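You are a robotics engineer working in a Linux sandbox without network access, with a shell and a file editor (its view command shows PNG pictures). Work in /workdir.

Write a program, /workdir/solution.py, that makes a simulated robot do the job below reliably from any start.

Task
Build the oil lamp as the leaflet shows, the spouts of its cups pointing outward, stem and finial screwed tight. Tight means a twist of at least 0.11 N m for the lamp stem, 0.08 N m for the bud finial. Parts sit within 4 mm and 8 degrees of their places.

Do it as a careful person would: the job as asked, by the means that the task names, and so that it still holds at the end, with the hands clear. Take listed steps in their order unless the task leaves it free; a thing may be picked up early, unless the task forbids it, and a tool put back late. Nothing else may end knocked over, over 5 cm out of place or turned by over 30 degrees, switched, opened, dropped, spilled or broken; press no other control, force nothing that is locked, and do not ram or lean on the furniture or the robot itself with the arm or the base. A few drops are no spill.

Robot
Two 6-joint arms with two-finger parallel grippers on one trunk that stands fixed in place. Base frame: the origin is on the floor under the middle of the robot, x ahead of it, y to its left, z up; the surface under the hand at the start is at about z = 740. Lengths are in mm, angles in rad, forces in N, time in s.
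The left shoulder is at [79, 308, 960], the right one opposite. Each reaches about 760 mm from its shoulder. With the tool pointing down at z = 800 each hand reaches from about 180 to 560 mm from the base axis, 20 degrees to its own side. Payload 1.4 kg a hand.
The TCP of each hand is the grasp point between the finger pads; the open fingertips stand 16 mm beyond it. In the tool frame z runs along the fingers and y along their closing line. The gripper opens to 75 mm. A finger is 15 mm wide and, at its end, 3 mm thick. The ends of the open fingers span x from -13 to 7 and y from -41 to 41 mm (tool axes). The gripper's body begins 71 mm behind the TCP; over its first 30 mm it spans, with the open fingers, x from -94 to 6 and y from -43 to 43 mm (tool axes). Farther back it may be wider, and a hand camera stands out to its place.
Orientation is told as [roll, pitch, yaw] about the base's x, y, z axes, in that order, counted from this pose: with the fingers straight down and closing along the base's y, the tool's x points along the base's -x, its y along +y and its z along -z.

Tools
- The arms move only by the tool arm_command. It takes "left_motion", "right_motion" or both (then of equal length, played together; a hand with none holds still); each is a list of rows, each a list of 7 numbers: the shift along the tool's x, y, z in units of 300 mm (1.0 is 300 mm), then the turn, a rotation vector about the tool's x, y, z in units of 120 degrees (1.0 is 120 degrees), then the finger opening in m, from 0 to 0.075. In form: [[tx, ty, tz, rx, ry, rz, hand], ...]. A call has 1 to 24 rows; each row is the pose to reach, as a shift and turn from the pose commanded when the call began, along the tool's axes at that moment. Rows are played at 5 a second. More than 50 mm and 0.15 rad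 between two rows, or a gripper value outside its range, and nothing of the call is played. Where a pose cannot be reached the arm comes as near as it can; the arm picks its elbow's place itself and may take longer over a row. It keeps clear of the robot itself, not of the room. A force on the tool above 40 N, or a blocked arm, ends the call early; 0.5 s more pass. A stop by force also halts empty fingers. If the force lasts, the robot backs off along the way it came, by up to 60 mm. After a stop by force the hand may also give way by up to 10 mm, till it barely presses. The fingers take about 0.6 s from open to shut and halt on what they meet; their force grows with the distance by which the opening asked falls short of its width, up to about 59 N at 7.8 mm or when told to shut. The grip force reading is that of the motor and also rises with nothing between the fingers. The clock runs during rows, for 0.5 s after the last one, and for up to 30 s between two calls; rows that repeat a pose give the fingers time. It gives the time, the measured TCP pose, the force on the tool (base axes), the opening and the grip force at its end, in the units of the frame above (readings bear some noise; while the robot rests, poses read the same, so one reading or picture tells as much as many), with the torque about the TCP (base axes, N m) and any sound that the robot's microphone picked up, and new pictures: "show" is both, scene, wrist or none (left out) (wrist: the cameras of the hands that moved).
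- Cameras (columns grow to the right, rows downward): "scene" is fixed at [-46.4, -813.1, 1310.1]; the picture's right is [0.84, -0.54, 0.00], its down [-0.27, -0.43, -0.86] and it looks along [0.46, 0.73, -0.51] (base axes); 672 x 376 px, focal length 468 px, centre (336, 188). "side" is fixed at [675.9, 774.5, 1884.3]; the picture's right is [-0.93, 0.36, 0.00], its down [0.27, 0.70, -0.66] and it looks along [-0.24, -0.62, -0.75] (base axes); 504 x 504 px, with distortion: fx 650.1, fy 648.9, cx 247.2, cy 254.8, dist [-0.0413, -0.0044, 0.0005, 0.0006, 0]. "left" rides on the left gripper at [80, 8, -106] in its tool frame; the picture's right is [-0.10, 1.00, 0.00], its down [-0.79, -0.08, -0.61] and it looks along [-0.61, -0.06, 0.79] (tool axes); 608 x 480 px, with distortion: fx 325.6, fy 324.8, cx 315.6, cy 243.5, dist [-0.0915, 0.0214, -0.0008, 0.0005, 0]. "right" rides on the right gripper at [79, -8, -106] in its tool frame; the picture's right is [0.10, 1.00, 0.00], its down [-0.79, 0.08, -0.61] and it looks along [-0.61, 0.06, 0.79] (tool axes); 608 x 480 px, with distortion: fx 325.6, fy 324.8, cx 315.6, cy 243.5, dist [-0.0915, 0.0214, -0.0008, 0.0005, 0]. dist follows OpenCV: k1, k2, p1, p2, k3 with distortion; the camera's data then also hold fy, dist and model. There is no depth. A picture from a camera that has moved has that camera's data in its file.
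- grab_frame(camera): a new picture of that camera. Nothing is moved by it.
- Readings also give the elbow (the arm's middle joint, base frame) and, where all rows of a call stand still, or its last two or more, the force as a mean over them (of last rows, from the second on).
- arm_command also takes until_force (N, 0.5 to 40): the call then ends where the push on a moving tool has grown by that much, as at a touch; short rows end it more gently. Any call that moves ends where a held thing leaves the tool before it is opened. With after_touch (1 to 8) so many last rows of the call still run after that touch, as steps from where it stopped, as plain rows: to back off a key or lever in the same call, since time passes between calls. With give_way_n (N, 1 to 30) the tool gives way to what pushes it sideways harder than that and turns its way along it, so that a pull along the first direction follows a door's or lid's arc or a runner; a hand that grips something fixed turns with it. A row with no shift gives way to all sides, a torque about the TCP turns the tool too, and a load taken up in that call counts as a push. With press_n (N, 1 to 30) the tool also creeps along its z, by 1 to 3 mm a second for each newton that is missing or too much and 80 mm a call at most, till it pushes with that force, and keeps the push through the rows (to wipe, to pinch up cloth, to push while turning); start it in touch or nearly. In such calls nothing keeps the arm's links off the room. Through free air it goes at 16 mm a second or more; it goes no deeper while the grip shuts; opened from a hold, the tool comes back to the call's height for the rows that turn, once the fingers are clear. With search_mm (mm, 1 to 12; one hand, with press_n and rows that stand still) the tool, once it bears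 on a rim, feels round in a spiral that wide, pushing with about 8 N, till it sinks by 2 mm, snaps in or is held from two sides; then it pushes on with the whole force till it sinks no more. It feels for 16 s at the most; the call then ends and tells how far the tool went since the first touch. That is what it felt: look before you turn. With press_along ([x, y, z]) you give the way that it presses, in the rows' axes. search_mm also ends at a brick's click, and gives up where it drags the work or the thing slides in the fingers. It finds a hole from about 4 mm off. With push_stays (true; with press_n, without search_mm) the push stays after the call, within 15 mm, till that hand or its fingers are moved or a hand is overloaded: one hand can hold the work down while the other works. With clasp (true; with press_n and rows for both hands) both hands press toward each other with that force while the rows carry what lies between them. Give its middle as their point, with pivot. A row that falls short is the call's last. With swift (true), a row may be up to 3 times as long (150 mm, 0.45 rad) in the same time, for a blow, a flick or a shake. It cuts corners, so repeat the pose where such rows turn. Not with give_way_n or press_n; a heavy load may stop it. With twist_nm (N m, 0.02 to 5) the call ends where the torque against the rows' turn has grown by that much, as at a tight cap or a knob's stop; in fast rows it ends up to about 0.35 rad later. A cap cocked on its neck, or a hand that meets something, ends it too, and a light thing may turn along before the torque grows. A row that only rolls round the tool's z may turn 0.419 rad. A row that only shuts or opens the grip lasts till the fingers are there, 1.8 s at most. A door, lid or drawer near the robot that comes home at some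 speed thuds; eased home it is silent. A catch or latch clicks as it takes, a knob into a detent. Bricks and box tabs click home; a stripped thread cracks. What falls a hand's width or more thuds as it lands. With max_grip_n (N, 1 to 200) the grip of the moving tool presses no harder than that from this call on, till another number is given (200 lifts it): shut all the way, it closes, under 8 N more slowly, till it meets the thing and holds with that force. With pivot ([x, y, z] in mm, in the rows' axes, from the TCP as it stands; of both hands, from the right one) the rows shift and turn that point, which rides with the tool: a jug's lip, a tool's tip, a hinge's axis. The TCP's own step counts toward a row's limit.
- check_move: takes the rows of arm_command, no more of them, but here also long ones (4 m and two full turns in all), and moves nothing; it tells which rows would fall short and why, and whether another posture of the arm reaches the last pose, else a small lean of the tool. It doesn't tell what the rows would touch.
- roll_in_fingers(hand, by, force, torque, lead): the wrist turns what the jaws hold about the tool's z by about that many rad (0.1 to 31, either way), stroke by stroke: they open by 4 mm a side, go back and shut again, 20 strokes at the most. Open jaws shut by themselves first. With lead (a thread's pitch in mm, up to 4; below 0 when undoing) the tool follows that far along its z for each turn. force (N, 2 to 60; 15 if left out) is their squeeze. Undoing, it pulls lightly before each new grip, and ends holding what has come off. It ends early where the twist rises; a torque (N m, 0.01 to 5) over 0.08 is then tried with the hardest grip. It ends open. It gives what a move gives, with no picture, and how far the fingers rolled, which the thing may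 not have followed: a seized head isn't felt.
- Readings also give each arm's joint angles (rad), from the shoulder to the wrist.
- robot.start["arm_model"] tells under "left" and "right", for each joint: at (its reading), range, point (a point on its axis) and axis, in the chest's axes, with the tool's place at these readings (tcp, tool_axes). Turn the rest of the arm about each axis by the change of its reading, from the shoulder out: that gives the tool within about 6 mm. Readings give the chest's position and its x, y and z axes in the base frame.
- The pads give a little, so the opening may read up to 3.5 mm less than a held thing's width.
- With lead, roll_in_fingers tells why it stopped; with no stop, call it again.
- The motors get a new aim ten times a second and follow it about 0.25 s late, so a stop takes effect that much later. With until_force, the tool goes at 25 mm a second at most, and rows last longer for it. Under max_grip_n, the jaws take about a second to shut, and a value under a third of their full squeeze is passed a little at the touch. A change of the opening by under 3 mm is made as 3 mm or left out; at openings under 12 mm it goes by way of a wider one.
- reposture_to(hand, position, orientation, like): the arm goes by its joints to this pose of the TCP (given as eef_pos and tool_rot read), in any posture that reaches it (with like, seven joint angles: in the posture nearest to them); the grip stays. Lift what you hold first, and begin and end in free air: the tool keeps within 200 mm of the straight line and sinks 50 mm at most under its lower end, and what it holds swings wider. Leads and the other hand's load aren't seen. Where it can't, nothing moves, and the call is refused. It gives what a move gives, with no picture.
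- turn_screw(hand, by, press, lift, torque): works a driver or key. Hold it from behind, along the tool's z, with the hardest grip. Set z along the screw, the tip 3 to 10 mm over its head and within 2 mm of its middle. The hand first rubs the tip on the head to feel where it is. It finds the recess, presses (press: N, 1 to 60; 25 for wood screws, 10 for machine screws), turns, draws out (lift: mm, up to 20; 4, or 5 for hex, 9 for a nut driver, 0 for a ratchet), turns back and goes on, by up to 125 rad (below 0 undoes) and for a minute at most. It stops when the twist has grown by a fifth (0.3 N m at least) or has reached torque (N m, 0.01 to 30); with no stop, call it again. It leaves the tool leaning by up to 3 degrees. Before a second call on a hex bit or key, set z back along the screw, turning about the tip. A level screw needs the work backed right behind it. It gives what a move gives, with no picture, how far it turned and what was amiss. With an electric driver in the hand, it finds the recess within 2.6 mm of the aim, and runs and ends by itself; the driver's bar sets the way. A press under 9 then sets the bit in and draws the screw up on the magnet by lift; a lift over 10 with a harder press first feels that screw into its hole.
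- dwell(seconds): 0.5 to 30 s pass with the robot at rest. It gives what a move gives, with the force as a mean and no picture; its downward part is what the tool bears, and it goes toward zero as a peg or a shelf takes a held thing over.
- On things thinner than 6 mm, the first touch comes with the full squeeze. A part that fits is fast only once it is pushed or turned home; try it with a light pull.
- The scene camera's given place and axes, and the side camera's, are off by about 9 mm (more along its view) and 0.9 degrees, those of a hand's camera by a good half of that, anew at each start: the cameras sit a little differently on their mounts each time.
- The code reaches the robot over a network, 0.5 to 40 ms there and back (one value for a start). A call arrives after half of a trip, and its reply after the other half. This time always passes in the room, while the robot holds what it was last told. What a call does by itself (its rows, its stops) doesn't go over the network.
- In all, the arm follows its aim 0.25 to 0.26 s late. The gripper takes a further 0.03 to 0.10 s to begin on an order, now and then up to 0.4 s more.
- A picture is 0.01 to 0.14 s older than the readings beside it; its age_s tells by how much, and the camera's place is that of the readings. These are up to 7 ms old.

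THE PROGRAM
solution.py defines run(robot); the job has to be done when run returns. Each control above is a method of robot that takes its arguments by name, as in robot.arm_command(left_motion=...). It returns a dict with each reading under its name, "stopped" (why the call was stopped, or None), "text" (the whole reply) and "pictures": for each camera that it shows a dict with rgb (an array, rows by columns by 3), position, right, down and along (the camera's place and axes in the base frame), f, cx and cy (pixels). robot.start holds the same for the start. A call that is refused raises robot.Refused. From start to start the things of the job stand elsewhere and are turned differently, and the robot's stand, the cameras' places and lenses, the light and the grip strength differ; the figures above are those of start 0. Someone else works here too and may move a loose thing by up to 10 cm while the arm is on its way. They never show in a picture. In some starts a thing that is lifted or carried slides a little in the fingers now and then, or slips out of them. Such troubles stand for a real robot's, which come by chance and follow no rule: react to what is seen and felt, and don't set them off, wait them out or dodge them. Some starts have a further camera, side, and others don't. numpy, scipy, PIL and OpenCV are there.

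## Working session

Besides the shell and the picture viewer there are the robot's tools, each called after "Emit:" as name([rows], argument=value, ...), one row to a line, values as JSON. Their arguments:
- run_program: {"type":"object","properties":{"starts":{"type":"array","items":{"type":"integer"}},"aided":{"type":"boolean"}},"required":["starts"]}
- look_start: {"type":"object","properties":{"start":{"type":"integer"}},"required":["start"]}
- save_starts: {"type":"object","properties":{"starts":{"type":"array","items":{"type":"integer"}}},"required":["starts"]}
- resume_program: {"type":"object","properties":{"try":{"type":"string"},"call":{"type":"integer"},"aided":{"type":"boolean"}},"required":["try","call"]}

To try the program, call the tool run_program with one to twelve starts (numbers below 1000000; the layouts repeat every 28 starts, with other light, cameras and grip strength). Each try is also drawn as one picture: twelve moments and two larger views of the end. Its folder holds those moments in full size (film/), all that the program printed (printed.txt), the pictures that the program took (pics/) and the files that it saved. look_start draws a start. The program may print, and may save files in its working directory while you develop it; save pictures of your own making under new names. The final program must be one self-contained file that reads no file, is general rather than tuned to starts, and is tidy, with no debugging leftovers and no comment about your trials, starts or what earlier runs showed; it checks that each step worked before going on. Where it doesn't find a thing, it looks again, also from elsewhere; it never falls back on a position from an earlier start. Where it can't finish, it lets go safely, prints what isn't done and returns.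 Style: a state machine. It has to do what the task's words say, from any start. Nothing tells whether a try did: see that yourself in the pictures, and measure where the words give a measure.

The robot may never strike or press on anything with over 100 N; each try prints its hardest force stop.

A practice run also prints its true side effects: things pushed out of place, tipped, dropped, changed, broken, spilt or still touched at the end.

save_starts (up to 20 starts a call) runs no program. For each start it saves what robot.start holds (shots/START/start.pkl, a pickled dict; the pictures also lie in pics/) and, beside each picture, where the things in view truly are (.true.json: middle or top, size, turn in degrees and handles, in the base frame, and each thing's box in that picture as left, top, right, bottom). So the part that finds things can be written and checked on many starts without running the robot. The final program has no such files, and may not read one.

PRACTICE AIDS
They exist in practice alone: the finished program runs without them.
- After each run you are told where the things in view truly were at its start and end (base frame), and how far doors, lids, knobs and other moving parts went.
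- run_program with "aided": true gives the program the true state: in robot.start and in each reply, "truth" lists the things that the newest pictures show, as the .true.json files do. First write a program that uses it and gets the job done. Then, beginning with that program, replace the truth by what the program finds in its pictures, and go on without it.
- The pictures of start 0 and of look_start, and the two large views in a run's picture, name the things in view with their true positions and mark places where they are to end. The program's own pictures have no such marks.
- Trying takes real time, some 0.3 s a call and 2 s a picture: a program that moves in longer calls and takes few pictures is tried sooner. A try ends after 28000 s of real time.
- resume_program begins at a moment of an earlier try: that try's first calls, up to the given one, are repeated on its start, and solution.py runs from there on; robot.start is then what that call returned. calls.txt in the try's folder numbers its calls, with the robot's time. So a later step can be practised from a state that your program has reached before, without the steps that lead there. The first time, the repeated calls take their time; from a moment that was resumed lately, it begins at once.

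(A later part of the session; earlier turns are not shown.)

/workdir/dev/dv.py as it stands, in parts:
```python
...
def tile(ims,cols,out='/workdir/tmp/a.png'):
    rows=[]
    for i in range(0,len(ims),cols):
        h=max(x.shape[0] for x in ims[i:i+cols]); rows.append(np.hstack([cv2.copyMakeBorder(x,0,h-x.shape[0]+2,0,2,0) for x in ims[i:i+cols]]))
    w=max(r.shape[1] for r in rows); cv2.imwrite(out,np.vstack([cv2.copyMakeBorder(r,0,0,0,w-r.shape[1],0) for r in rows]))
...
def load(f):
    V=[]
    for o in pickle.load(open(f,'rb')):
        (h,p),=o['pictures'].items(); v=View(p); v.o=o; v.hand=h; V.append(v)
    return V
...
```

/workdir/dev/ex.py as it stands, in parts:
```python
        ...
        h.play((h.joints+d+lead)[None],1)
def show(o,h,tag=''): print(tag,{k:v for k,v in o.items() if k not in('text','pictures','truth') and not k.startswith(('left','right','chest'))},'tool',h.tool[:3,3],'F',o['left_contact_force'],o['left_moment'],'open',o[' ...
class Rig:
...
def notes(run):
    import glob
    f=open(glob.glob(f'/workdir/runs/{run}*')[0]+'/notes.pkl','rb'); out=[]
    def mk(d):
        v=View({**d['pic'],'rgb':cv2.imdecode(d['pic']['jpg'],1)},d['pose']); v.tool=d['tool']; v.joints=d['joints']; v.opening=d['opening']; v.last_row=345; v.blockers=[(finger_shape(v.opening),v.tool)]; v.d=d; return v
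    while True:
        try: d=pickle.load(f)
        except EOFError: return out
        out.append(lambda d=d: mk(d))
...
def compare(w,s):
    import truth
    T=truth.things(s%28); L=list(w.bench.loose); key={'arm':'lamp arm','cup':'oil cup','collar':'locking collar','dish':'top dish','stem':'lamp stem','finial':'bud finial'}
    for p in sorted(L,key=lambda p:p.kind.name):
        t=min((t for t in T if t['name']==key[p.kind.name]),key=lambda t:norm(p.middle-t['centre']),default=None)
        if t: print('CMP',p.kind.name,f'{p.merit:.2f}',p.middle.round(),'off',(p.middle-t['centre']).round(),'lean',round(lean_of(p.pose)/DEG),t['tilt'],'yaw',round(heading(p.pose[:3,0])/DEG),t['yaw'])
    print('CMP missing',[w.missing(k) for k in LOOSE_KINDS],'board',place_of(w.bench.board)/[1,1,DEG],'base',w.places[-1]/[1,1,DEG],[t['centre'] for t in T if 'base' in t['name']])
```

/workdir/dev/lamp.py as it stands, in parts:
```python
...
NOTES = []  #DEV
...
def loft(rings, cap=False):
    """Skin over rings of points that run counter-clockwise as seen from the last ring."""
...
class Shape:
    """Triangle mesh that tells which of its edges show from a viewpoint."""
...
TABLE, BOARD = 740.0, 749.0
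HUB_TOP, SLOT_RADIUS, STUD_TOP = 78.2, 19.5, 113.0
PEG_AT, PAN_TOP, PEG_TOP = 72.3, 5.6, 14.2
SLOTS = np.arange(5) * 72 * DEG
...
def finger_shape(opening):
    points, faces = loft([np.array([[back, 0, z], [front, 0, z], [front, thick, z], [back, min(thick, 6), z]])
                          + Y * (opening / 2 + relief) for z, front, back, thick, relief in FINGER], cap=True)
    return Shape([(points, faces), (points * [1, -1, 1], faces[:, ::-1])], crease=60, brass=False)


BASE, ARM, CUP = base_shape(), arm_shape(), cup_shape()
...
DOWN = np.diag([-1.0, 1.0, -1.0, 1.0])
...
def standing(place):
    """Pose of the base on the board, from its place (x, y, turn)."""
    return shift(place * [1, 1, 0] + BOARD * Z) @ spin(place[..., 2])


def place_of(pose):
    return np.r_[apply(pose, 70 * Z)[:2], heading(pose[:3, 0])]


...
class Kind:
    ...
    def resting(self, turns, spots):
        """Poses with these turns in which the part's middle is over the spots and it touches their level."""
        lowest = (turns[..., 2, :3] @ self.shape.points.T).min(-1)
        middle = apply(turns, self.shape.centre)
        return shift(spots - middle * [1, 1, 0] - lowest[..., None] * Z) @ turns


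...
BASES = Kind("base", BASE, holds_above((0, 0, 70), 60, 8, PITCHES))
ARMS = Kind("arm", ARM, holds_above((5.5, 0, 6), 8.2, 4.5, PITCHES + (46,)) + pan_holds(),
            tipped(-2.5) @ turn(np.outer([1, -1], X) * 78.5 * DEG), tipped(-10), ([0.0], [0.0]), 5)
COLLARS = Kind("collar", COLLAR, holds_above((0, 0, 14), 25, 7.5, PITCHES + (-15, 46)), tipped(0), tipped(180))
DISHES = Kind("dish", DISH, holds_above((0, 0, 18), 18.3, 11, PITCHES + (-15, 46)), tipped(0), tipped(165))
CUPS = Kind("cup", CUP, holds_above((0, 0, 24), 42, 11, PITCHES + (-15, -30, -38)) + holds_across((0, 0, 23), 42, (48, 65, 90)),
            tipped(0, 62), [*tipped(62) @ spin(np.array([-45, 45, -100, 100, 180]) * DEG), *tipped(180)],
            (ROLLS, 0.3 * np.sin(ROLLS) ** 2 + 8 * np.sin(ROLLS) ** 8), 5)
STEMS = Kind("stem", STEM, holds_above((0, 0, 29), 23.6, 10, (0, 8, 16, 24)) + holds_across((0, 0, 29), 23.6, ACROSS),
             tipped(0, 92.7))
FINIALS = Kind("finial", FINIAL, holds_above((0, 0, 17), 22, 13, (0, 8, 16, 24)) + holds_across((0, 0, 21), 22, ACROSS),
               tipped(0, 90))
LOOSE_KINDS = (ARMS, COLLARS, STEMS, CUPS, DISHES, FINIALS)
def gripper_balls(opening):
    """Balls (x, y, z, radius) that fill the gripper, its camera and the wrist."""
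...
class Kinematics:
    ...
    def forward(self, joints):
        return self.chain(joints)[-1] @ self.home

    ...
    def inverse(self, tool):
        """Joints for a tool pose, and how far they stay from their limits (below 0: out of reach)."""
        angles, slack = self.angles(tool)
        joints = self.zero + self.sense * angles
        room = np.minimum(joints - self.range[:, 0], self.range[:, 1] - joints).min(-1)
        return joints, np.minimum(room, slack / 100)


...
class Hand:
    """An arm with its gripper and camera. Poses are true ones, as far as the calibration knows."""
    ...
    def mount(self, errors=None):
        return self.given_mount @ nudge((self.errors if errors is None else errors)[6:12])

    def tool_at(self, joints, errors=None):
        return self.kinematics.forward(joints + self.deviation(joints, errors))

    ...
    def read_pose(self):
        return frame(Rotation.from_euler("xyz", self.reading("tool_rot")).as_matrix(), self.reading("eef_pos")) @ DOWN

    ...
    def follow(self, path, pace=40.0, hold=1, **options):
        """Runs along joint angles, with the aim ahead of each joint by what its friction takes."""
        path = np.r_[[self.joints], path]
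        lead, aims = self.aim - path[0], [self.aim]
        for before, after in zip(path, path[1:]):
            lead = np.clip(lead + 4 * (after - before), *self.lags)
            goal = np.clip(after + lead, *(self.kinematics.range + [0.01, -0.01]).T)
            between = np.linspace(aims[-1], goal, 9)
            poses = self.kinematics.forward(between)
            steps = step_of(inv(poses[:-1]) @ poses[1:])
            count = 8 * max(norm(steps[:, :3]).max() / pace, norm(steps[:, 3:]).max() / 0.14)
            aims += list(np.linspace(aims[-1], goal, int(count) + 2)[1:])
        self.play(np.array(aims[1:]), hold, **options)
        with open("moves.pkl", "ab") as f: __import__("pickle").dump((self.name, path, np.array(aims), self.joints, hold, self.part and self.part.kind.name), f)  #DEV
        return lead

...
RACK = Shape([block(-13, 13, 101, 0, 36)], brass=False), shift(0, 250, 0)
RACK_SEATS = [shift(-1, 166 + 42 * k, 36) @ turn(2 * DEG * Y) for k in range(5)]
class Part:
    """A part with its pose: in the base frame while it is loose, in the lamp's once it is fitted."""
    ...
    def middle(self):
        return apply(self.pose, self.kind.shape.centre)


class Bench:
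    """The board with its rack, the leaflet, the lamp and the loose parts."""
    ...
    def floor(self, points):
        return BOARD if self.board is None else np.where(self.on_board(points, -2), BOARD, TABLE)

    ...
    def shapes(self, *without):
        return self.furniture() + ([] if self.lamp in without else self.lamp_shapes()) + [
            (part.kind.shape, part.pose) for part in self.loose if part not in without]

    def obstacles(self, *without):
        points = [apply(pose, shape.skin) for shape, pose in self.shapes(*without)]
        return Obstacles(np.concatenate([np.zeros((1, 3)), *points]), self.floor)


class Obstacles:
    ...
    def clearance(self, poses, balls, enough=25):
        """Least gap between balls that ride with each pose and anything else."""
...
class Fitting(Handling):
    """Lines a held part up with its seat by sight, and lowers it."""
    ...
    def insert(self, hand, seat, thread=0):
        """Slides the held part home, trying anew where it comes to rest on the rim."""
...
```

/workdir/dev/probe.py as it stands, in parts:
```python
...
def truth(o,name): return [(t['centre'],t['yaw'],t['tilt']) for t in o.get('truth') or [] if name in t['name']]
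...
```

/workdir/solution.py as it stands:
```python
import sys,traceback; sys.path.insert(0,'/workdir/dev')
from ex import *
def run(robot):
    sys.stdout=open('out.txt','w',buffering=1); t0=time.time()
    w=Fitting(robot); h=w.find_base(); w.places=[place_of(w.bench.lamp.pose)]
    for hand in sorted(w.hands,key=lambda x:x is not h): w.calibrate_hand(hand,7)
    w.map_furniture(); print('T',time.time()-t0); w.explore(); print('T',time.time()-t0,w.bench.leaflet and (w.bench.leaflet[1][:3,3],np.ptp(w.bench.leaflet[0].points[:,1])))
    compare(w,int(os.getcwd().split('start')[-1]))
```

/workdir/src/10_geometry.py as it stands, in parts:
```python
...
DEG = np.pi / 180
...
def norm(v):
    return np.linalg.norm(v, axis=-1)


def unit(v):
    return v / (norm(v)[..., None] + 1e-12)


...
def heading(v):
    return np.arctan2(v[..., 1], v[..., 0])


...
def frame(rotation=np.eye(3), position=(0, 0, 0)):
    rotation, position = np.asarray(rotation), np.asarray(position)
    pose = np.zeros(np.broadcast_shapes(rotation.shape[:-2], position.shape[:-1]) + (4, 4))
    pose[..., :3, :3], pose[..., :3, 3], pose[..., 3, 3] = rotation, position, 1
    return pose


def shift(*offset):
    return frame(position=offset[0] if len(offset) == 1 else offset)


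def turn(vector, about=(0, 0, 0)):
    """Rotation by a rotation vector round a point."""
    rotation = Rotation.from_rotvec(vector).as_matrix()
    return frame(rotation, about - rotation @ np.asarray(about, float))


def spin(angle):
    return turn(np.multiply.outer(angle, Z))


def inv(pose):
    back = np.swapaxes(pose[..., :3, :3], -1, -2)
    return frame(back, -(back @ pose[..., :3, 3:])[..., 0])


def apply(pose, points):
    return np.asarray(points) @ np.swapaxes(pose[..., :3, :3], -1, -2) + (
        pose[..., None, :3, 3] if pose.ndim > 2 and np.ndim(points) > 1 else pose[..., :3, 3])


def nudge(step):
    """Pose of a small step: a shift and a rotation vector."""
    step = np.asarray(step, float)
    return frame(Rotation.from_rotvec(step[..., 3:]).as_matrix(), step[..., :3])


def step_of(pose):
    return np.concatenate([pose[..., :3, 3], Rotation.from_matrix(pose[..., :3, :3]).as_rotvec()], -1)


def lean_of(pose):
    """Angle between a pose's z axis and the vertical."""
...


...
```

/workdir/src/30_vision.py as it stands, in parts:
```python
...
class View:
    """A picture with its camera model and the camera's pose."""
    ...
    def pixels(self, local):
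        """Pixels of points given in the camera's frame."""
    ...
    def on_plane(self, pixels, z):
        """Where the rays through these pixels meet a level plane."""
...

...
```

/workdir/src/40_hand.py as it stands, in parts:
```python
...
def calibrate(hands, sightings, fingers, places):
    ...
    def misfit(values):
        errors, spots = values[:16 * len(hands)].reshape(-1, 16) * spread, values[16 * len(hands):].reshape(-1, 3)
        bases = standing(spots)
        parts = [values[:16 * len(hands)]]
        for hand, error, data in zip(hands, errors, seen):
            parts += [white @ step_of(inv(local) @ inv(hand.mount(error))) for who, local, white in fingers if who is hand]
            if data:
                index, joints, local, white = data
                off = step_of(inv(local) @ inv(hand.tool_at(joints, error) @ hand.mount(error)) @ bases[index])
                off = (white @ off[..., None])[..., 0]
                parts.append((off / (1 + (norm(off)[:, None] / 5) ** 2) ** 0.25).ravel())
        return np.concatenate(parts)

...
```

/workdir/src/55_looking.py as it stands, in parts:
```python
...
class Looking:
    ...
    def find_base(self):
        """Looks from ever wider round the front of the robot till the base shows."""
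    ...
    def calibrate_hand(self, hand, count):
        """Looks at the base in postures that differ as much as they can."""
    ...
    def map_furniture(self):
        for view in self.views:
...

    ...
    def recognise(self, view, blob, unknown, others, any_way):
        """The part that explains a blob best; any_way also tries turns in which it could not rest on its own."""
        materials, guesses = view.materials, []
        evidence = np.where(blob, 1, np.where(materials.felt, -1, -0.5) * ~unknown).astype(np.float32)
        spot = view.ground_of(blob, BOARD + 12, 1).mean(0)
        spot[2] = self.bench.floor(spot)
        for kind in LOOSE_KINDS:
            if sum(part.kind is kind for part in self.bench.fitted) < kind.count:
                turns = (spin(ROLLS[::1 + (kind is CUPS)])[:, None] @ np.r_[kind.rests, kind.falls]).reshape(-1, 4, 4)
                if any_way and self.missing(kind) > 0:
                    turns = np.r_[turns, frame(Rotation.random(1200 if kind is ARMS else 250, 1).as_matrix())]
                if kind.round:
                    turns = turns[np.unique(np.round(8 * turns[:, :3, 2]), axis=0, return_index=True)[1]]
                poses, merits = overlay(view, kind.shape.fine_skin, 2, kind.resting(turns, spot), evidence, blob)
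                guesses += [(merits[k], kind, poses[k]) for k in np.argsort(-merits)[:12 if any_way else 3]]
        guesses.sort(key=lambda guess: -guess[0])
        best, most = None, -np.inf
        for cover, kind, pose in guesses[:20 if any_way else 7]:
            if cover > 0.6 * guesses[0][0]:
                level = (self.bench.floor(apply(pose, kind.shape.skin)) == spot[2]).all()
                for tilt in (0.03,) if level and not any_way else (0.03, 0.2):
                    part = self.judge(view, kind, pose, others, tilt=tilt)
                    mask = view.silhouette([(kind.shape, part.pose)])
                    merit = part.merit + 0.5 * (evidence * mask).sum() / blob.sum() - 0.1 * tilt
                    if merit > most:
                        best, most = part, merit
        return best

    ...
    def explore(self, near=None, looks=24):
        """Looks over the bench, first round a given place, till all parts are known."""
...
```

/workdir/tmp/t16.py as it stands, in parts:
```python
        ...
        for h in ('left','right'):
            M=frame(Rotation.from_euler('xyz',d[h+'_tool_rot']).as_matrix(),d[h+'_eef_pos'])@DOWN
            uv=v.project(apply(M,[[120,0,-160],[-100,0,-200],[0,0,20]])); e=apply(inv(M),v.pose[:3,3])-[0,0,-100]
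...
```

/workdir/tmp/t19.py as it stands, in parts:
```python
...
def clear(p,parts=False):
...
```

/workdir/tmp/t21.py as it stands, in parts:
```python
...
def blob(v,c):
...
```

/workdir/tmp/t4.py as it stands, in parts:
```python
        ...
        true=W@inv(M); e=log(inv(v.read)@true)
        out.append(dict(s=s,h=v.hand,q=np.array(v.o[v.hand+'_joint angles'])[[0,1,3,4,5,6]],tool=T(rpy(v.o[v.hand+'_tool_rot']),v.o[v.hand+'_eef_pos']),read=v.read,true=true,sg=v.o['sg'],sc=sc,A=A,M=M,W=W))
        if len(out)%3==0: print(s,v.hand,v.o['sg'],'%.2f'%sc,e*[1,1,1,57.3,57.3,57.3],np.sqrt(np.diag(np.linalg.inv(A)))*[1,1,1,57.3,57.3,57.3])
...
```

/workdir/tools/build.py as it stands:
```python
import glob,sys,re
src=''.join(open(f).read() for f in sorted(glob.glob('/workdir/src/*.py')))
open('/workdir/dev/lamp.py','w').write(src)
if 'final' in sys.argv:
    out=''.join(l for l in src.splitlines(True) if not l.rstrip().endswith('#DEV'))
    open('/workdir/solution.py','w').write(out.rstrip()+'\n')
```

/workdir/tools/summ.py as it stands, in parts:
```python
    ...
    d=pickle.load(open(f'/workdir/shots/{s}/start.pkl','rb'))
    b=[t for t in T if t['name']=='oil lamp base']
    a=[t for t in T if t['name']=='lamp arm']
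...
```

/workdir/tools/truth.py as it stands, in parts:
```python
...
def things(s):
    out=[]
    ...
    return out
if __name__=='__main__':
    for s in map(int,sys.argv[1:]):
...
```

```bash
cd /workdir && python - <<'E'
p='src/10_geometry.py'; s=open(p).read()
s=s.replace("    rotation = Rotation.from_rotvec(vector).as_matrix()\n","    rotation = Rotation.from_rotvec(np.reshape(vector, (-1, 3))).as_matrix().reshape(*np.shape(vector), 3)\n")
open(p,'w').write(s)
E
python tools/build.py
cat > dev/mock.py <<'E'
"kinematic stand-in for the robot: shakes out code and planning errors"
from ex import *
import truth,copy
KEY={'lamp arm':ARMS,'oil cup':CUPS,'locking collar':COLLARS,'top dish':DISHES,'lamp stem':STEMS,'bud finial':FINIALS}
BASEAT={5:(525,-100),18:(425,0)}
class Refused(Exception): pass
class Mock:
    Refused=Refused
    def __init__(s,start,drops=()):
        s.rng=rng=np.random.default_rng(start); L=start%28; s.start=st=pickle.load(open(f'/workdir/shots/{L}/start.pkl','rb')); st.pop('truth',None)
        T=truth.things(L); s.calls=s.pics=s.rows=0; s.drops=list(drops); s.carries=0; s.bumps={}
        s.H={n:Hand(s,n) for n in('left','right')}
        for h in s.H.values():
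            h.errors=rng.normal(size=16)*np.r_[np.array([.5,.8,.8,1,.8,2])*DEG,3,3,4,[.3*DEG]*3,[0]*4]; h.q=h.joints; h.cmd=h.read_pose(); h.open=75.; h.obj=None; h.turned=0
        arms=[t for t in T if t['name']=='lamp arm']; yaw=arms[0]['yaw']*DEG; c=np.mean([t['centre'] for t in arms],0)
        b=[t for t in T if t['name']=='oil lamp base']; p=np.array(b[0]['centre'][:2] if b else apply(shift(c)@spin(yaw),[-29,-250,0])[:2],float)
        s.board=shift(*p,BOARD)@spin(yaw)@shift(-10,0,0); s.b=b=Bench(); b.board=s.board; b.lamp=Part(BASES,standing(np.r_[p,yaw-np.pi/2]))
        b.loose=[Part(ARMS,s.board@M) for M in RACK_SEATS]
        for t in T:
            k=KEY.get(t['name'])
            if k and k is not ARMS:
                R=spin(t['yaw']*DEG)@k.rests[int(t['tilt']>45 and len(k.rests)>1)]; b.loose.append(Part(k,R)); s.rest(b.loose[-1],R,np.array(t['centre'],float))
        for k in LOOSE_KINDS:
            while sum(p.kind is k for p in b.loose)<k.count:
                c=apply(s.board,[rng.uniform(-120,120),rng.uniform(-340,-100),0])
                if all(norm(p.middle-c)>75 for p in b.loose): b.loose.append(Part(k,np.eye(4))); s.rest(b.loose[-1],k.rests[-1] if k in(STEMS,FINIALS) else k.rests[0],c)
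        a=rng.uniform(-20,20)*DEG; far=max(200,max((apply(inv(s.board@spin(a)),p.middle)[0]+38 for p in b.loose if abs(apply(inv(s.board@spin(a)),p.middle)[1])<250)))
        e=np.linspace([0,-215,0],[0,215,0],12); b.leaflet=(Shape([loft([np.r_[e[::-1],e+2*X]+z*Z for z in np.linspace(0,310,10)])],brass=False),s.board@spin(a)@shift(far,0,-9)@turn(27*DEG*Y))
        s.rays={}; s.start={**st,'pictures':{**st['pictures']}}
    def rest(s,p,R,c):
        p.pose=p.kind.resting(frame(R[:3,:3]),c*[1,1,0]); P=apply(p.pose,p.kind.shape.skin); p.pose=shift(0,0,(s.b.floor(P)-P[:,2]).max())@p.pose
    def read(s,stopped=None):
        o={'stopped':stopped,'text':'','time':s.rows*.2}
        for n,h in s.H.items():
            M=h.kinematics.forward(h.q)
            o.update({n+'_eef_pos':M[:3,3].tolist(),n+'_tool_rot':Rotation.from_matrix((M@DOWN)[:3,:3]).as_euler('xyz').tolist(),n+'_opening':h.open,n+'_contact_force':[0,0,0],n+'_moment':[0,0,0],n+'_gripper_force':0,n+'_joint angles':[0]*7})
        return o
    def seats(s,k):
        if k is ARMS: return [spin(a)@shift(SLOT_RADIUS,0,HUB_TOP) for a in SLOTS]
        if k is CUPS: return [spin(a)@shift(SLOT_RADIUS+PEG_AT,0,HUB_TOP+PAN_TOP) for a in SLOTS]
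        return [shift(0,0,{COLLARS:86.8,STEMS:102.8,DISHES:160,FINIALS:184}[k])]
    def seated(s,p,pose,below=8):
        for M in s.seats(p.kind):
            e=inv(s.b.lamp.pose@M)@pose
            if norm(e[:2,3])<3 and -below<e[2,3]<5 and lean_of(e)<.12 and (p.kind.round or abs(heading(e[:3,0]))<.15): return M@spin(heading(e[:3,0])*p.kind.round)
    def release(s,h):
        p,h.obj=h.obj,None
        if p is s.b.lamp: return
        M=s.seated(p,p.pose)
        if M is not None: p.pose=M; s.b.fitted.append(p); return
        k=p.kind; up=inv(p.pose)[:3,2]; R=min(np.r_[k.rests],key=lambda r:abs(lean_of(r)-lean_of(p.pose))+(k is ARMS)*s.rng.random()*.01+(k is ARMS)*norm(inv(r)[:3,2]-up))
        if p.middle[2]>815 and k in(STEMS,FINIALS): R=k.rests[1]
        want=inv(R)[:3,2]
        if k is not ARMS: want=apply(spin(heading(up)-heading(want)),want)
        ax=np.cross(want,up); s.rest(p,p.pose@turn(unit(ax)*np.arccos(np.clip(want@up,-1,1))),p.middle); s.b.loose.append(p)
    def arm_command(s,left_motion=None,right_motion=None,twist_nm=None,**kw):
        s.calls+=1; h=s.H['left' if left_motion else 'right']; rows=np.array(left_motion or right_motion); assert 1<=len(rows)<=24 and np.isfinite(rows).all()
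        P=h.cmd@nudge(rows[:,:6]*np.repeat([300,120*DEG],3)); d=step_of(inv(np.r_[[h.cmd],P[:-1]])@P)
        if norm(d[:,:3]).max()>50 or norm(d[:,3:]).max()>.15: raise Refused(f'rows {norm(d[:,:3]).max()} {norm(d[:,3:]).max()}')
        obst=s.b.obstacles(h.obj); moving=abs(rows[:,:6]).max()>0
        for M,row in zip(P,rows):
            s.rows+=1; aim,room=h.kinematics.inverse(M)
            if room<-1e-3: print('MOCK out of reach',M[:3,3])
            h.cmd=M; T0=h.tool_at(h.q); h.q=np.clip(h.q,aim-h.lags[1],aim-h.lags[0]); T=h.tool_at(h.q); want=row[6]*1000
            if h.obj and want>h.open: s.release(h)
            if h.obj:
                p=h.obj; was=p.pose; p.pose=T@h.held
                if p is s.b.lamp: p.pose=standing(place_of(p.pose))
                elif p.kind is ARMS and h.seat is not None and abs(step_of(inv(was)@p.pose)[5])>.02: s.b.lamp.pose=standing(place_of(p.pose@inv(h.seat)))
                if p is not s.b.lamp:
                    h.seat=s.seated(p,p.pose)
                    if norm(T[:2,3]-T0[:2,3])>15 and h.fresh:
                        h.fresh=False; s.carries+=1
                        if s.carries in s.drops: print('MOCK drop',p.kind.name); s.release(h); h.open=0; h.cmd=h.kinematics.forward(h.q); return s.read('the held thing left the tool')
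                if twist_nm:
                    h.turned+=abs(step_of(inv(T0)@T)[5])
                    if h.turned>7: h.turned=0; h.cmd=h.kinematics.forward(h.q); return s.read('stopped in row 3: the twist grew')
            elif want<1 and h.open>1:
                h.open=0
                for p in s.b.loose+s.b.fitted+[s.b.lamp]:
                    pose=s.b.lamp.pose@p.pose if p in s.b.fitted else p.pose; Q=apply(inv(T)@pose,p.kind.shape.fine_skin); Q=Q[(abs(Q[:,0]-1)<6)&(Q[:,2]<16)&(Q[:,2]>-12)&(abs(Q[:,1])<h.was/2)]
                    if len(Q)>8 and np.ptp(Q[:,1])>h.open: h.open=np.ptp(Q[:,1]); h.obj=p; h.held=shift(0,-(Q[:,1].max()+Q[:,1].min())/2,0)@inv(T)@pose
                if h.obj and h.obj is not s.b.lamp: (s.b.loose if h.obj in s.b.loose else s.b.fitted).remove(h.obj); h.obj.pose=T@h.held; h.seat=None; h.fresh=True
            elif want>=1: h.open=h.was=want
            if moving:
                g=obst.clearance(T[None],gripper_balls(h.open))[0]
                if g<-1.5 and not s.bumps.get(s.calls): s.bumps[s.calls]=g; print(f'MOCK bump {g:.1f}',T[:3,3],h.obj and h.obj.kind.name)
        return s.read()
    def reposture_to(s,hand,position,orientation,like=None):
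        s.calls+=1; h=s.H[hand]; h.cmd=frame(Rotation.from_euler('xyz',orientation).as_matrix(),position)@DOWN; return s.read()
    def check_move(s,**kw): s.calls+=1; return {'text':'all rows are reached'}
    def dwell(s,seconds): return s.read()
    def grab_frame(s,camera):
        s.pics+=1; h=s.H[camera]; pic=dict(s.start['pictures'][camera]); T=h.tool_at(h.q); G=h.kinematics.forward(h.q)@h.given_mount
        pic.update(position=G[:3,3],right=G[:3,0],down=G[:3,1],along=G[:3,2])
        if camera not in s.rays:
            v=View(pic,shift(0,0,1)@DOWN); s.rays[camera]=v,((v.on_plane(np.mgrid[:348,:608][::-1].reshape(2,-1).T,0)-Z)@DOWN[:3,:3]).astype(np.float32)
        v,rays=s.rays[camera]; v.pose=C=T@h.mount(); B=inv(s.board)@C; r=rays@B[:3,:3].T.astype(np.float32); g=B[:2,3].astype(np.float32)+r[:,:2]*(np.float32(B[2,3])/np.maximum(-r[:,2:],.01))
        im=np.zeros((480,608,3),np.uint8); lab=(g[:,0]>-180).astype(np.uint8)+((abs(g[:,0])<160)&(abs(g[:,1])<370)); im[:348]=np.array([[70,70,70],[165,135,105],[140,85,88]],np.uint8)[lab].reshape(348,608,3)
        items=s.b.shapes()+[(finger_shape(h.open),T)]+[(x.obj.kind.shape,x.obj.pose) for x in s.H.values() if x.obj and x.obj is not s.b.lamp]; F=[]
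        for sh,M in items:
            L=inv(C)@M; P=apply(L,sh.points); f=(sh.normals@inv(L)[:3,3]>sh.levels)&(P[sh.faces,2]>15).all(1); n=sh.normals[f]@M[:3,:3].T
            col=np.array((235,200,110) if sh.brass else (150,110,70) if sh is RACK[0] else (240,236,228) if sh is s.b.leaflet[0] else (30,30,30))*(.72+(.28 if sh is not s.b.leaflet[0] else 0)*n@[.45,.3,.84]+.25*(sh is s.b.leaflet[0]))[:,None]
            d=norm(P[sh.faces[f]].mean(1)) if sh is not RACK[0] else np.full(f.sum(),norm(P).max()+100)
            if sh is BASE: d=d+8
            F.append(np.c_[d,col,np.round(8*v.pixels(P)).clip(-1e5,1e5)[sh.faces[f]].reshape(-1,6)])
            if sh is BASE:
                m=apply(L,sh.lines[:,0]).reshape(5,4,3); q=np.round(8*v.pixels(m)); F+=[np.c_[norm(m.mean(1))-6,np.tile([70,55,20],(5,1)),q[:,k].reshape(5,6)] for k in([0,1,2],[0,2,3])]*bool((m[...,2]>15).all())
        F=np.concatenate(F); F=F[np.argsort(-F[:,0])]; q=F[:,4:].reshape(-1,3,2).astype(np.int32); k=(q.max(1)>0).all(1)&(q.min(1)<[608*8,350*8]).all(1)
        for c,t in zip(F[k,1:4].tolist(),q[k]): cv2.fillConvexPoly(im,t,c,shift=3)
        pic['rgb']=cv2.GaussianBlur(im,(0,0),.7); return {**s.read(),'pictures':{camera:pic}}
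if __name__=='__main__':
    import runpy,traceback
    for a in sys.argv[1:]:
        st,*dr=map(int,a.split(',')); d=f'/workdir/mock/m_start{st}'; os.makedirs(d,exist_ok=True); os.chdir(d)
        for f in('notes.pkl','moves.pkl'): os.path.exists(f) and os.remove(f)
        import lamp; lamp.NOTES.clear()
        R=Mock(st,dr); t=time.time(); sys.stdout=open('out.txt','w',buffering=1); err=''
        try: runpy.run_path('/workdir/solution.py')['run'](R)
        except Exception: err=traceback.format_exc(-3)
        sys.stdout=sys.__stdout__; print(a,f'{time.time()-t:.0f}s calls',R.calls,'pics',R.pics,'rows',R.rows,'fitted',len(R.b.fitted),'bumps',len(R.bumps),min(R.bumps.values(),default=0),err,flush=True)
E
sed -i "s#glob.glob(f'/workdir/runs/{run}\*')\[0\]#(glob.glob(f'/workdir/runs/{run}*')+glob.glob(f'/workdir/mock/{run}'))[0]#" dev/ex.py
python dev/mock.py 0; cut -c1-220 mock/m_start0/out.txt | head -70
```

```text
0 13s calls 33 pics 22 rows 411 fitted 0 bumps 0 0 
1s fingers right 0.70 [-2.07 1.18 2.89][-0.06 -0.21 -0.36]
1s base?#0 0.68 380
1s fingers right 0.68 [-2.07 1.14 2.89][-0.09 -0.21 -0.37]
2s base#1 right 0.70 461 [1.3 0.75 1.99][-0.9 -1.17 0.18]
2s fingers right 0.69 [-1.87 1.19 2.83][-0.08 -0.28 -0.31]
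3s base#2 right 0.69 460 [ 1.98 -9.83 0.69][-0.34 0.14 2.91]
4s base#3 right 0.60 466 [ 2.3 -0.03 -0.31][ 0.75 -0.06 -0.16]
5s base#4 right 0.69 370 [-0.75 0.49 0.57][-0.17 -0.13 0.14]
5s base#5 right 0.69 463 [0.15 0.35 0.61][-0.29 0.16 0. ]
6s base#6 right 0.74 386 [-0.97 0.03 1.62][ 0.21 -0.4 -0.15]
6s base#7 right 0.75 462 [-0.  0.11 0.11][-0.08 -0.32 -0.01]
6s errors right [0.0, 0.47, 0.24, 0.97, -0.11, 2.81] [-2.13 1.41 3.24][-0.01 -0.19 -0.33] [-0.03 -0.01 -0.24  0.05] [  374.18   -98.44 14814.29]
7s fingers left 0.65 [ 3.06 2.75 -3.14][-0.47 0.1 -0.14]
7s base#8 left 0.70 450 [ 2.04 -5.02 3.72][-0.98 -0.49 -0.52]
8s fingers left 0.62 [ 4.1  3.27 -3.74][-0.37 -0.24 0.08]
9s base#9 left 0.60 469 [ 0.81 -1.17 0.4 ][ 0.23 0.14 -0. ]
9s fingers left 0.64 [ 4.38 3.35 -3.74][-0.34 -0.33 0.14]
10s base#10 left 0.64 383 [0.71 1.02 0.63][-0.09 0.33 -0.05]
11s base#11 left 0.66 372 [-0.27 0.66 -0.47][-0.12 -0.13 -0.13]
11s base#12 left 0.71 466 [-0.52 -0.06 0.44][ 0.01 -0.37 -0.03]
12s base#13 left 0.69 378 [0.18 0.32 0.55][-0.2  0.23 -0.05]
12s base#14 left 0.73 377 [-0.3  0.41 0.68][-0.35 -0.14 0.07]
13s errors left [-0.01, 0.54, 0.18, 0.24, -0.52, 0.75] [ 3.95 3.12 -3.14][-0.44 -0.19 0.06] [-0.02 -0.   -0.11  0.04] [  375.     -99.68 14814.04]
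T 8.012088537216187
14s rack#15 0.47 [-2.5 -0.08 2.57][0.59 0.88 0.51]
14s rack#16 0.61 [-2.84 -0.97 2.65][-0.61 1.02 0.52]
14s rack#17 0.47 [-2.84 -1.6  2.41][-0.27 0.86 0.8 ]
14s rack#18 0.45 [-1.96 -1.39 0.83][-0.53 0.39 0.6 ]
14s rack#19 0.20 [-1.44 -0.97 -0.14][0.26 0.27 0.54]
14s part#20 collar 0.80 [300.37 122.36 747.73] 178.11 -1.65 1732.03
14s explored#21 left 167.38 2079.10 23 [1, 0, 1, 5, 1, 1]
15s rack#22 0.00 [0. 0. 0.][0. 0. 0.]
15s part#23 stem 0.57 [ 520.63 -116.27  761.57] 92.82 96.28 1471.07
16s explored#24 left 278.27 4276.12 79 [1, 0, 0, 5, 1, 1]
16s part#25 dish 0.76 [ 453.52 -437.44  760.33] 179.37 63.36 4755.93
17s part#26 cup 0.61 [ 391.6  -331.52  762.28] 0.11 111.83 1725.70
18s part#27 cup 0.55 [ 548.51 -285.66  753.02] 61.22 130.89 652.47
18s explored#28 right 928.84 1559.42 16 [1, 0, 0, 3, 0, 1]
19s part#29 cup 0.59 [232.98 -78.57 762.48] 0.76 -34.67 1716.30
19s explored#30 right 594.89 1668.39 29 [1, 0, 0, 2, 0, 1]
20s rack#31 0.57 [-0.25 -0.6  2.18][-0.81 0.  -0.42]
20s explored#32 left 345.15 792.39 3 [0, 0, 0, 2, 0, 1]
21s part#33 cup 0.57 [ 262.49 -207.47  762.01] 0.38 172.84 1572.89
21s part#34 cup 0.58 [ 284.12 -328.94  763.95] 0.98 -47.64 1455.68
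22s explored#35 left 117.67 755.69 20 [0, 0, 0, 0, 0, 1]
23s part#36 finial 0.56 [ 348.32 -471.7   761.93] 89.66 -122.29 791.56
23s explored#37 right 157.22 336.29 0 [0, 0, 0, 0, 0, 0]
T 13.28921127319336 (array([ 605.09, -163.9 ,  740.  ]), np.float64(448.7556273184286))
CMP arm 0.47 [401.  67. 781.] off [-3.  1.  1.] lean 3 2 yaw 0 0.0
CMP arm 0.61 [401. 108. 781.] off [-3. -0.  1.] lean 3 2 yaw 0 0.0
CMP arm 0.47 [402. 149. 781.] off [-2. -1.  1.] lean 3 2 yaw 0 0.0
CMP arm 0.45 [403. 191. 779.] off [-1. -1. -1.] lean 2 2 yaw 0 0.0
CMP arm 0.57 [402. 234. 781.] off [-2. -0.  1.] lean 2 2 yaw 0 0.0
CMP collar 0.80 [300. 122. 748.] off [-1. -1. -9.] lean 178 0 yaw -2 175.0
CMP cup 0.61 [ 392. -332.  762.] off [ 1. -1.  0.] lean 0 0 yaw 112 112.0
CMP cup 0.55 [ 549. -286.  753.] off [11.  7. -1.] lean 61 64 yaw 131 128.0
CMP cup 0.59 [233. -79. 762.] off [-0.  0.  0.] lean 1 0 yaw -35 -35.0
CMP cup 0.57 [ 262. -207.  762.] off [-1.  1.  0.] lean 0 0 yaw 173 173.0
CMP cup 0.58 [ 284. -329.  764.] off [-2.  3.  2.] lean 1 0 yaw -48 -45.0
CMP dish 0.76 [ 454. -437.  760.] off [ 1.  1. -1.] lean 179 0 yaw 63 -117.0
CMP finial 0.56 [ 348. -472.  762.] off [-1.  2.  4.] lean 90 68 yaw -122 -115.0
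CMP stem 0.57 [ 521. -116.  762.] off [-0.  2.  4.] lean 93 82 yaw 96 -89.0
CMP missing [0, 0, 0, 0, 0, 0] board [364.53 -99.95   0.11] base [  375.     -99.68 14814.04] [[375.0, -100.0, 805.0]]
```

```bash
cd /workdir && python - <<'E'
p='src/40_hand.py'; s=open(p).read()
s=s.replace("        parts = [values[:16 * len(hands)]]\n","        parts = [values[:16 * len(hands)], (spots - np.reshape(places, (-1, 3))).ravel() * 0.01]\n")
open(p,'w').write(s)
p='src/55_looking.py'; s=open(p).read()
s=s.replace('''                guesses += [(merits[k], kind, poses[k]) for k in np.argsort(-merits)[:12 if any_way else 3]]
''','''                merits *= np.where(lean_of(poses) > 130 * DEG, 0.9, 1)
                guesses += [(merits[k], kind, poses[k]) for k in np.argsort(-merits)[:12 if any_way else 3]]
''')
s=s.replace("/ blob.sum() - 0.1 * tilt\n","/ blob.sum() - 0.1 * tilt\n                    merit -= 0.12 * (lean_of(part.pose) > 130 * DEG)\n")
open(p,'w').write(s)
E
python tools/build.py
cat > solution.py <<'E'
import sys,traceback; sys.path.insert(0,'/workdir/dev')
from ex import *
def run(robot):
    sys.stdout=open('out.txt','w',buffering=1); t0=time.time()
    try:
        w=Fitting(robot); h=w.find_base(); w.places=[place_of(w.bench.lamp.pose)]
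        for hand in sorted(w.hands,key=lambda x:x is not h): w.calibrate_hand(hand,7)
        w.map_furniture(); print('T',time.time()-t0); w.explore(); print('T',time.time()-t0,w.bench.leaflet and (w.bench.leaflet[1][:3,3],np.ptp(w.bench.leaflet[0].points[:,1])))
        compare(w,int(os.getcwd().split('start')[-1]))
    except Exception: print(traceback.format_exc())
E
python dev/mock.py 5 19 & python dev/mock.py 12 18; wait; grep -h "missing\|Error" mock/m_start{5,19,12,18}/out.txt
```

```text
12 28s calls 28 pics 22 rows 317 fitted 0 bumps 0 0 
5 29s calls 30 pics 23 rows 353 fitted 0 bumps 0 0 
19 27s calls 34 pics 25 rows 368 fitted 0 bumps 0 0 
18 31s calls 26 pics 21 rows 298 fitted 0 bumps 0 0 
CMP missing [0, 0, 0, 0, 0, 0] board [ 514.46 -100.23   -0.25] base [524.63 -99.62  53.94] []
CMP missing [0, 0, 0, 0, 0, 0] board [ 434.77 -359.44  -44.22] base [ 443.47 -365.22    9.95] [[442.0, -371.0, 805.0]]
CMP missing [0, 0, 0, 0, 0, 0] board [415.68  -1.4   -0.07] base [425.71  -0.51  53.91] [[425.0, 0.0, 805.0]]
CMP missing [0, 0, 0, 0, 0, 0] board [416.16  -3.24   0.04] base [426.35  -1.53  53.81] []
```

Emit:
run_program(starts=[0,18,12,5], aided=true)

```text
start 0: the program ran to its end; ended at 120 s after 59 calls; force stops 0; side effects: none; picture: runs/032_start0/film.png
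truly, at the start (base frame, mm): lamp arm middle [404.0, 234.0, 780.0], turned 0.0 degrees; oil cup middle [233.0, -79.0, 762.0], turned -35.0 degrees; lamp arm middle [404.0, 192.0, 780.0], turned 0.0 degrees; oil cup middle [538.0, -293.0, 754.0], turned 128.0 degrees; lamp arm middle [404.0, 150.0, 780.0], turned 0.0 degrees; oil cup middle [286.0, -332.0, 762.0], turned -45.0 degrees; lamp arm middle [404.0, 108.0, 780.0], turned 0.0 degrees; oil cup middle [263.0, -208.0, 762.0], turned 173.0 degrees; lamp arm middle [404.0, 66.0, 780.0], turned 0.0 degrees; oil cup middle [391.0, -331.0, 762.0], turned 112.0 degrees; locking collar middle [301.0, 123.0, 757.0], turned 175.0 degrees; top dish middle [453.0, -438.0, 761.0], turned -117.0 degrees; lamp stem middle [521.0, -118.0, 758.0], turned -89.0 degrees; bud finial middle [349.0, -474.0, 758.0], turned -115.0 degrees; oil lamp base middle [375.0, -100.0, 805.0], turned -90.0 degrees; red pill case middle [280.0, 525.0, 749.0], turned 90.0 degrees
truly, at the end (base frame, mm): lamp arm middle [404.0, 234.0, 780.0], turned 0.0 degrees; oil cup middle [233.0, -79.0, 762.0], turned -35.0 degrees; lamp arm middle [404.0, 192.0, 780.0], turned 0.0 degrees; oil cup middle [538.0, -293.0, 754.0], turned 128.0 degrees; lamp arm middle [404.0, 150.0, 780.0], turned 0.0 degrees; oil cup middle [286.0, -332.0, 762.0], turned -45.0 degrees; lamp arm middle [404.0, 108.0, 780.0], turned 0.0 degrees; oil cup middle [263.0, -208.0, 762.0], turned 173.0 degrees; lamp arm middle [404.0, 66.0, 780.0], turned 0.0 degrees; oil cup middle [391.0, -331.0, 762.0], turned 112.0 degrees; locking collar middle [301.0, 123.0, 757.0], turned 175.0 degrees; top dish middle [453.0, -438.0, 761.0], turned -117.0 degrees; lamp stem middle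 [521.0, -118.0, 758.0], turned -89.0 degrees; bud finial middle [349.0, -474.0, 758.0], turned -115.0 degrees; green trinket case middle [470.0, 560.0, 748.0], turned -96.0 degrees; red pill case middle [280.0, 525.0, 749.0], turned 90.0 degrees
truly, parts that move: brown mailer right inner wall turns from 90 (shut) to 0 (open) degrees: 0 at the start, 0 to 0 on the way, 0 at the end; brown mailer right front ear turns from 90 (shut) to 0 (open) degrees: -0 at the start, -0 to -0 on the way, -0 at the end

start 18: the program ran to its end; ended at 132 s after 65 calls; force stops 0; side effects: none; picture: runs/032_start18/film.png
truly, at the start (base frame, mm): lamp arm middle [454.0, 334.0, 780.0], turned 0.0 degrees; oil cup middle [454.0, -392.0, 753.0], turned 97.0 degrees; lamp arm middle [454.0, 292.0, 780.0], turned 0.0 degrees; oil cup middle [508.0, -244.0, 762.0], turned 46.0 degrees; lamp arm middle [454.0, 250.0, 780.0], turned 0.0 degrees; oil cup middle [376.0, -289.0, 762.0], turned -23.0 degrees; lamp arm middle [454.0, 208.0, 780.0], turned 0.0 degrees; oil cup middle [597.0, -18.0, 753.0], turned -161.0 degrees; lamp arm middle [454.0, 166.0, 780.0], turned 0.0 degrees; oil cup middle [591.0, -299.0, 753.0], turned 167.0 degrees; locking collar middle [305.0, 163.0, 757.0], turned -127.0 degrees; top dish middle [381.0, -134.0, 761.0], turned -85.0 degrees; lamp stem middle [653.0, 242.0, 752.0], turned 26.0 degrees; bud finial middle [560.0, -189.0, 760.0], turned -51.0 degrees; red pill case middle [330.0, 625.0, 749.0], turned 90.0 degrees; brass paperweight middle [420.0, 625.0, 748.0], turned 100.0 degrees
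truly, at the end (base frame, mm): lamp arm middle [454.0, 334.0, 780.0], turned 0.0 degrees; oil cup middle [454.0, -392.0, 753.0], turned 97.0 degrees; lamp arm middle [454.0, 292.0, 780.0], turned 0.0 degrees; oil cup middle [508.0, -244.0, 762.0], turned 46.0 degrees; lamp arm middle [454.0, 250.0, 780.0], turned 0.0 degrees; oil cup middle [376.0, -289.0, 762.0], turned -23.0 degrees; lamp arm middle [454.0, 208.0, 780.0], turned 0.0 degrees; oil cup middle [597.0, -18.0, 753.0], turned -161.0 degrees; lamp arm middle [454.0, 166.0, 780.0], turned 0.0 degrees; oil cup middle [591.0, -299.0, 753.0], turned 167.0 degrees; locking collar middle [305.0, 163.0, 757.0], turned -127.0 degrees; top dish middle [381.0, -134.0, 761.0], turned -85.0 degrees; lamp stem middle [653.0, 242.0, 752.0], turned 26.0 degrees; bud finial middle [560.0, -189.0, 760.0], turned -51.0 degrees; oil lamp leaflet middle [786.0, 4.0, 873.0], turned -87.0 degrees; oil lamp base middle [425.0, 0.0, 805.0], turned -90.0 degrees

start 12: the program ran to its end; ended at 113 s after 60 calls; force stops 0; side effects: none; picture: runs/032_start12/film.png
truly, at the start (base frame, mm): lamp arm middle [454.0, 334.0, 780.0], turned 0.0 degrees; oil cup middle [518.0, -365.0, 762.0], turned -85.0 degrees; lamp arm middle [454.0, 292.0, 780.0], turned 0.0 degrees; oil cup middle [374.0, -387.0, 753.0], turned -116.0 degrees; lamp arm middle [454.0, 250.0, 780.0], turned 0.0 degrees; oil cup middle [570.0, -130.0, 762.0], turned -37.0 degrees; lamp arm middle [454.0, 208.0, 780.0], turned 0.0 degrees; oil cup middle [543.0, -52.0, 762.0], turned 18.0 degrees; lamp arm middle [454.0, 166.0, 780.0], turned 0.0 degrees; oil cup middle [331.0, -183.0, 762.0], turned 39.0 degrees; locking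 collar middle [313.0, 102.0, 757.0], turned 151.0 degrees; top dish middle [598.0, -278.0, 755.0], turned 4.0 degrees; lamp stem middle [588.0, 89.0, 756.0], turned -49.0 degrees; bud finial middle [307.0, 20.0, 760.0], turned -81.0 degrees; oil lamp base middle [425.0, 0.0, 805.0], turned -90.0 degrees; red felt board middle [415.0, 0.0, 762.0], turned -90.0 degrees
truly, at the end (base frame, mm): lamp arm middle [454.0, 334.0, 780.0], turned 0.0 degrees; oil cup middle [518.0, -365.0, 762.0], turned -85.0 degrees; lamp arm middle [454.0, 292.0, 780.0], turned 0.0 degrees; oil cup middle [374.0, -387.0, 753.0], turned -116.0 degrees; lamp arm middle [454.0, 250.0, 780.0], turned 0.0 degrees; oil cup middle [570.0, -130.0, 762.0], turned -37.0 degrees; lamp arm middle [454.0, 208.0, 780.0], turned 0.0 degrees; oil cup middle [543.0, -52.0, 762.0], turned 18.0 degrees; lamp arm middle [454.0, 166.0, 780.0], turned 0.0 degrees; oil cup middle [331.0, -183.0, 762.0], turned 39.0 degrees; locking collar middle [313.0, 102.0, 757.0], turned 151.0 degrees; top dish middle [598.0, -278.0, 755.0], turned 4.0 degrees; lamp stem middle [588.0, 89.0, 756.0], turned -49.0 degrees; bud finial middle [307.0, 20.0, 760.0], turned -81.0 degrees; oil lamp leaflet middle [783.0, 21.0, 873.0], turned -103.0 degrees; oil lamp base middle [425.0, 0.0, 805.0], turned -90.0 degrees

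start 5: the program ran to its end; ended at 120 s after 59 calls; force stops 0; side effects: none; picture: runs/032_start5/film.png
truly, at the start (base frame, mm): lamp arm middle [554.0, 234.0, 780.0], turned 0.0 degrees; oil cup middle [468.0, -495.0, 753.0], turned 175.0 degrees; lamp arm middle [554.0, 192.0, 780.0], turned 0.0 degrees; oil cup middle [658.0, -259.0, 762.0], turned 45.0 degrees; lamp arm middle [554.0, 150.0, 780.0], turned 0.0 degrees; oil cup middle [542.0, -437.0, 762.0], turned -168.0 degrees; lamp arm middle [554.0, 108.0, 780.0], turned 0.0 degrees; oil cup middle [559.0, -208.0, 762.0], turned 131.0 degrees; lamp arm middle [554.0, 66.0, 780.0], turned 0.0 degrees; oil cup middle [557.0, -295.0, 762.0], turned 124.0 degrees; locking collar middle [435.0, 197.0, 757.0], turned 163.0 degrees; top dish middle [661.0, -88.0, 761.0], turned -168.0 degrees; lamp stem middle [464.0, -236.0, 760.0], turned 47.0 degrees; bud finial middle [386.0, -483.0, 753.0], turned -29.0 degrees; red pill case middle [430.0, 525.0, 749.0], turned 90.0 degrees; brass paperweight middle [520.0, 525.0, 748.0], turned 100.0 degrees
truly, at the end (base frame, mm): lamp arm middle [554.0, 234.0, 780.0], turned 0.0 degrees; oil cup middle [468.0, -495.0, 753.0], turned 175.0 degrees; lamp arm middle [554.0, 192.0, 780.0], turned 0.0 degrees; oil cup middle [658.0, -259.0, 762.0], turned 45.0 degrees; lamp arm middle [554.0, 150.0, 780.0], turned 0.0 degrees; oil cup middle [542.0, -437.0, 762.0], turned -168.0 degrees; lamp arm middle [554.0, 108.0, 780.0], turned 0.0 degrees; oil cup middle [559.0, -208.0, 762.0], turned 131.0 degrees; lamp arm middle [554.0, 66.0, 780.0], turned 0.0 degrees; oil cup middle [557.0, -295.0, 762.0], turned 124.0 degrees; locking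 collar middle [435.0, 197.0, 757.0], turned 163.0 degrees; top dish middle [661.0, -88.0, 761.0], turned -168.0 degrees; lamp stem middle [464.0, -236.0, 760.0], turned 47.0 degrees; bud finial middle [386.0, -483.0, 753.0], turned -29.0 degrees; red pill case middle [430.0, 525.0, 749.0], turned 90.0 degrees; brown mailer right front ear middle [396.0, 675.0, 741.0], turned to -0.0 degrees (shut 90.0, open 0.0)
truly, parts that move: brown mailer right front ear turns from 90 (shut) to 0 (open) degrees: -0 at the start, -0 to -0 on the way, -0 at the end
```

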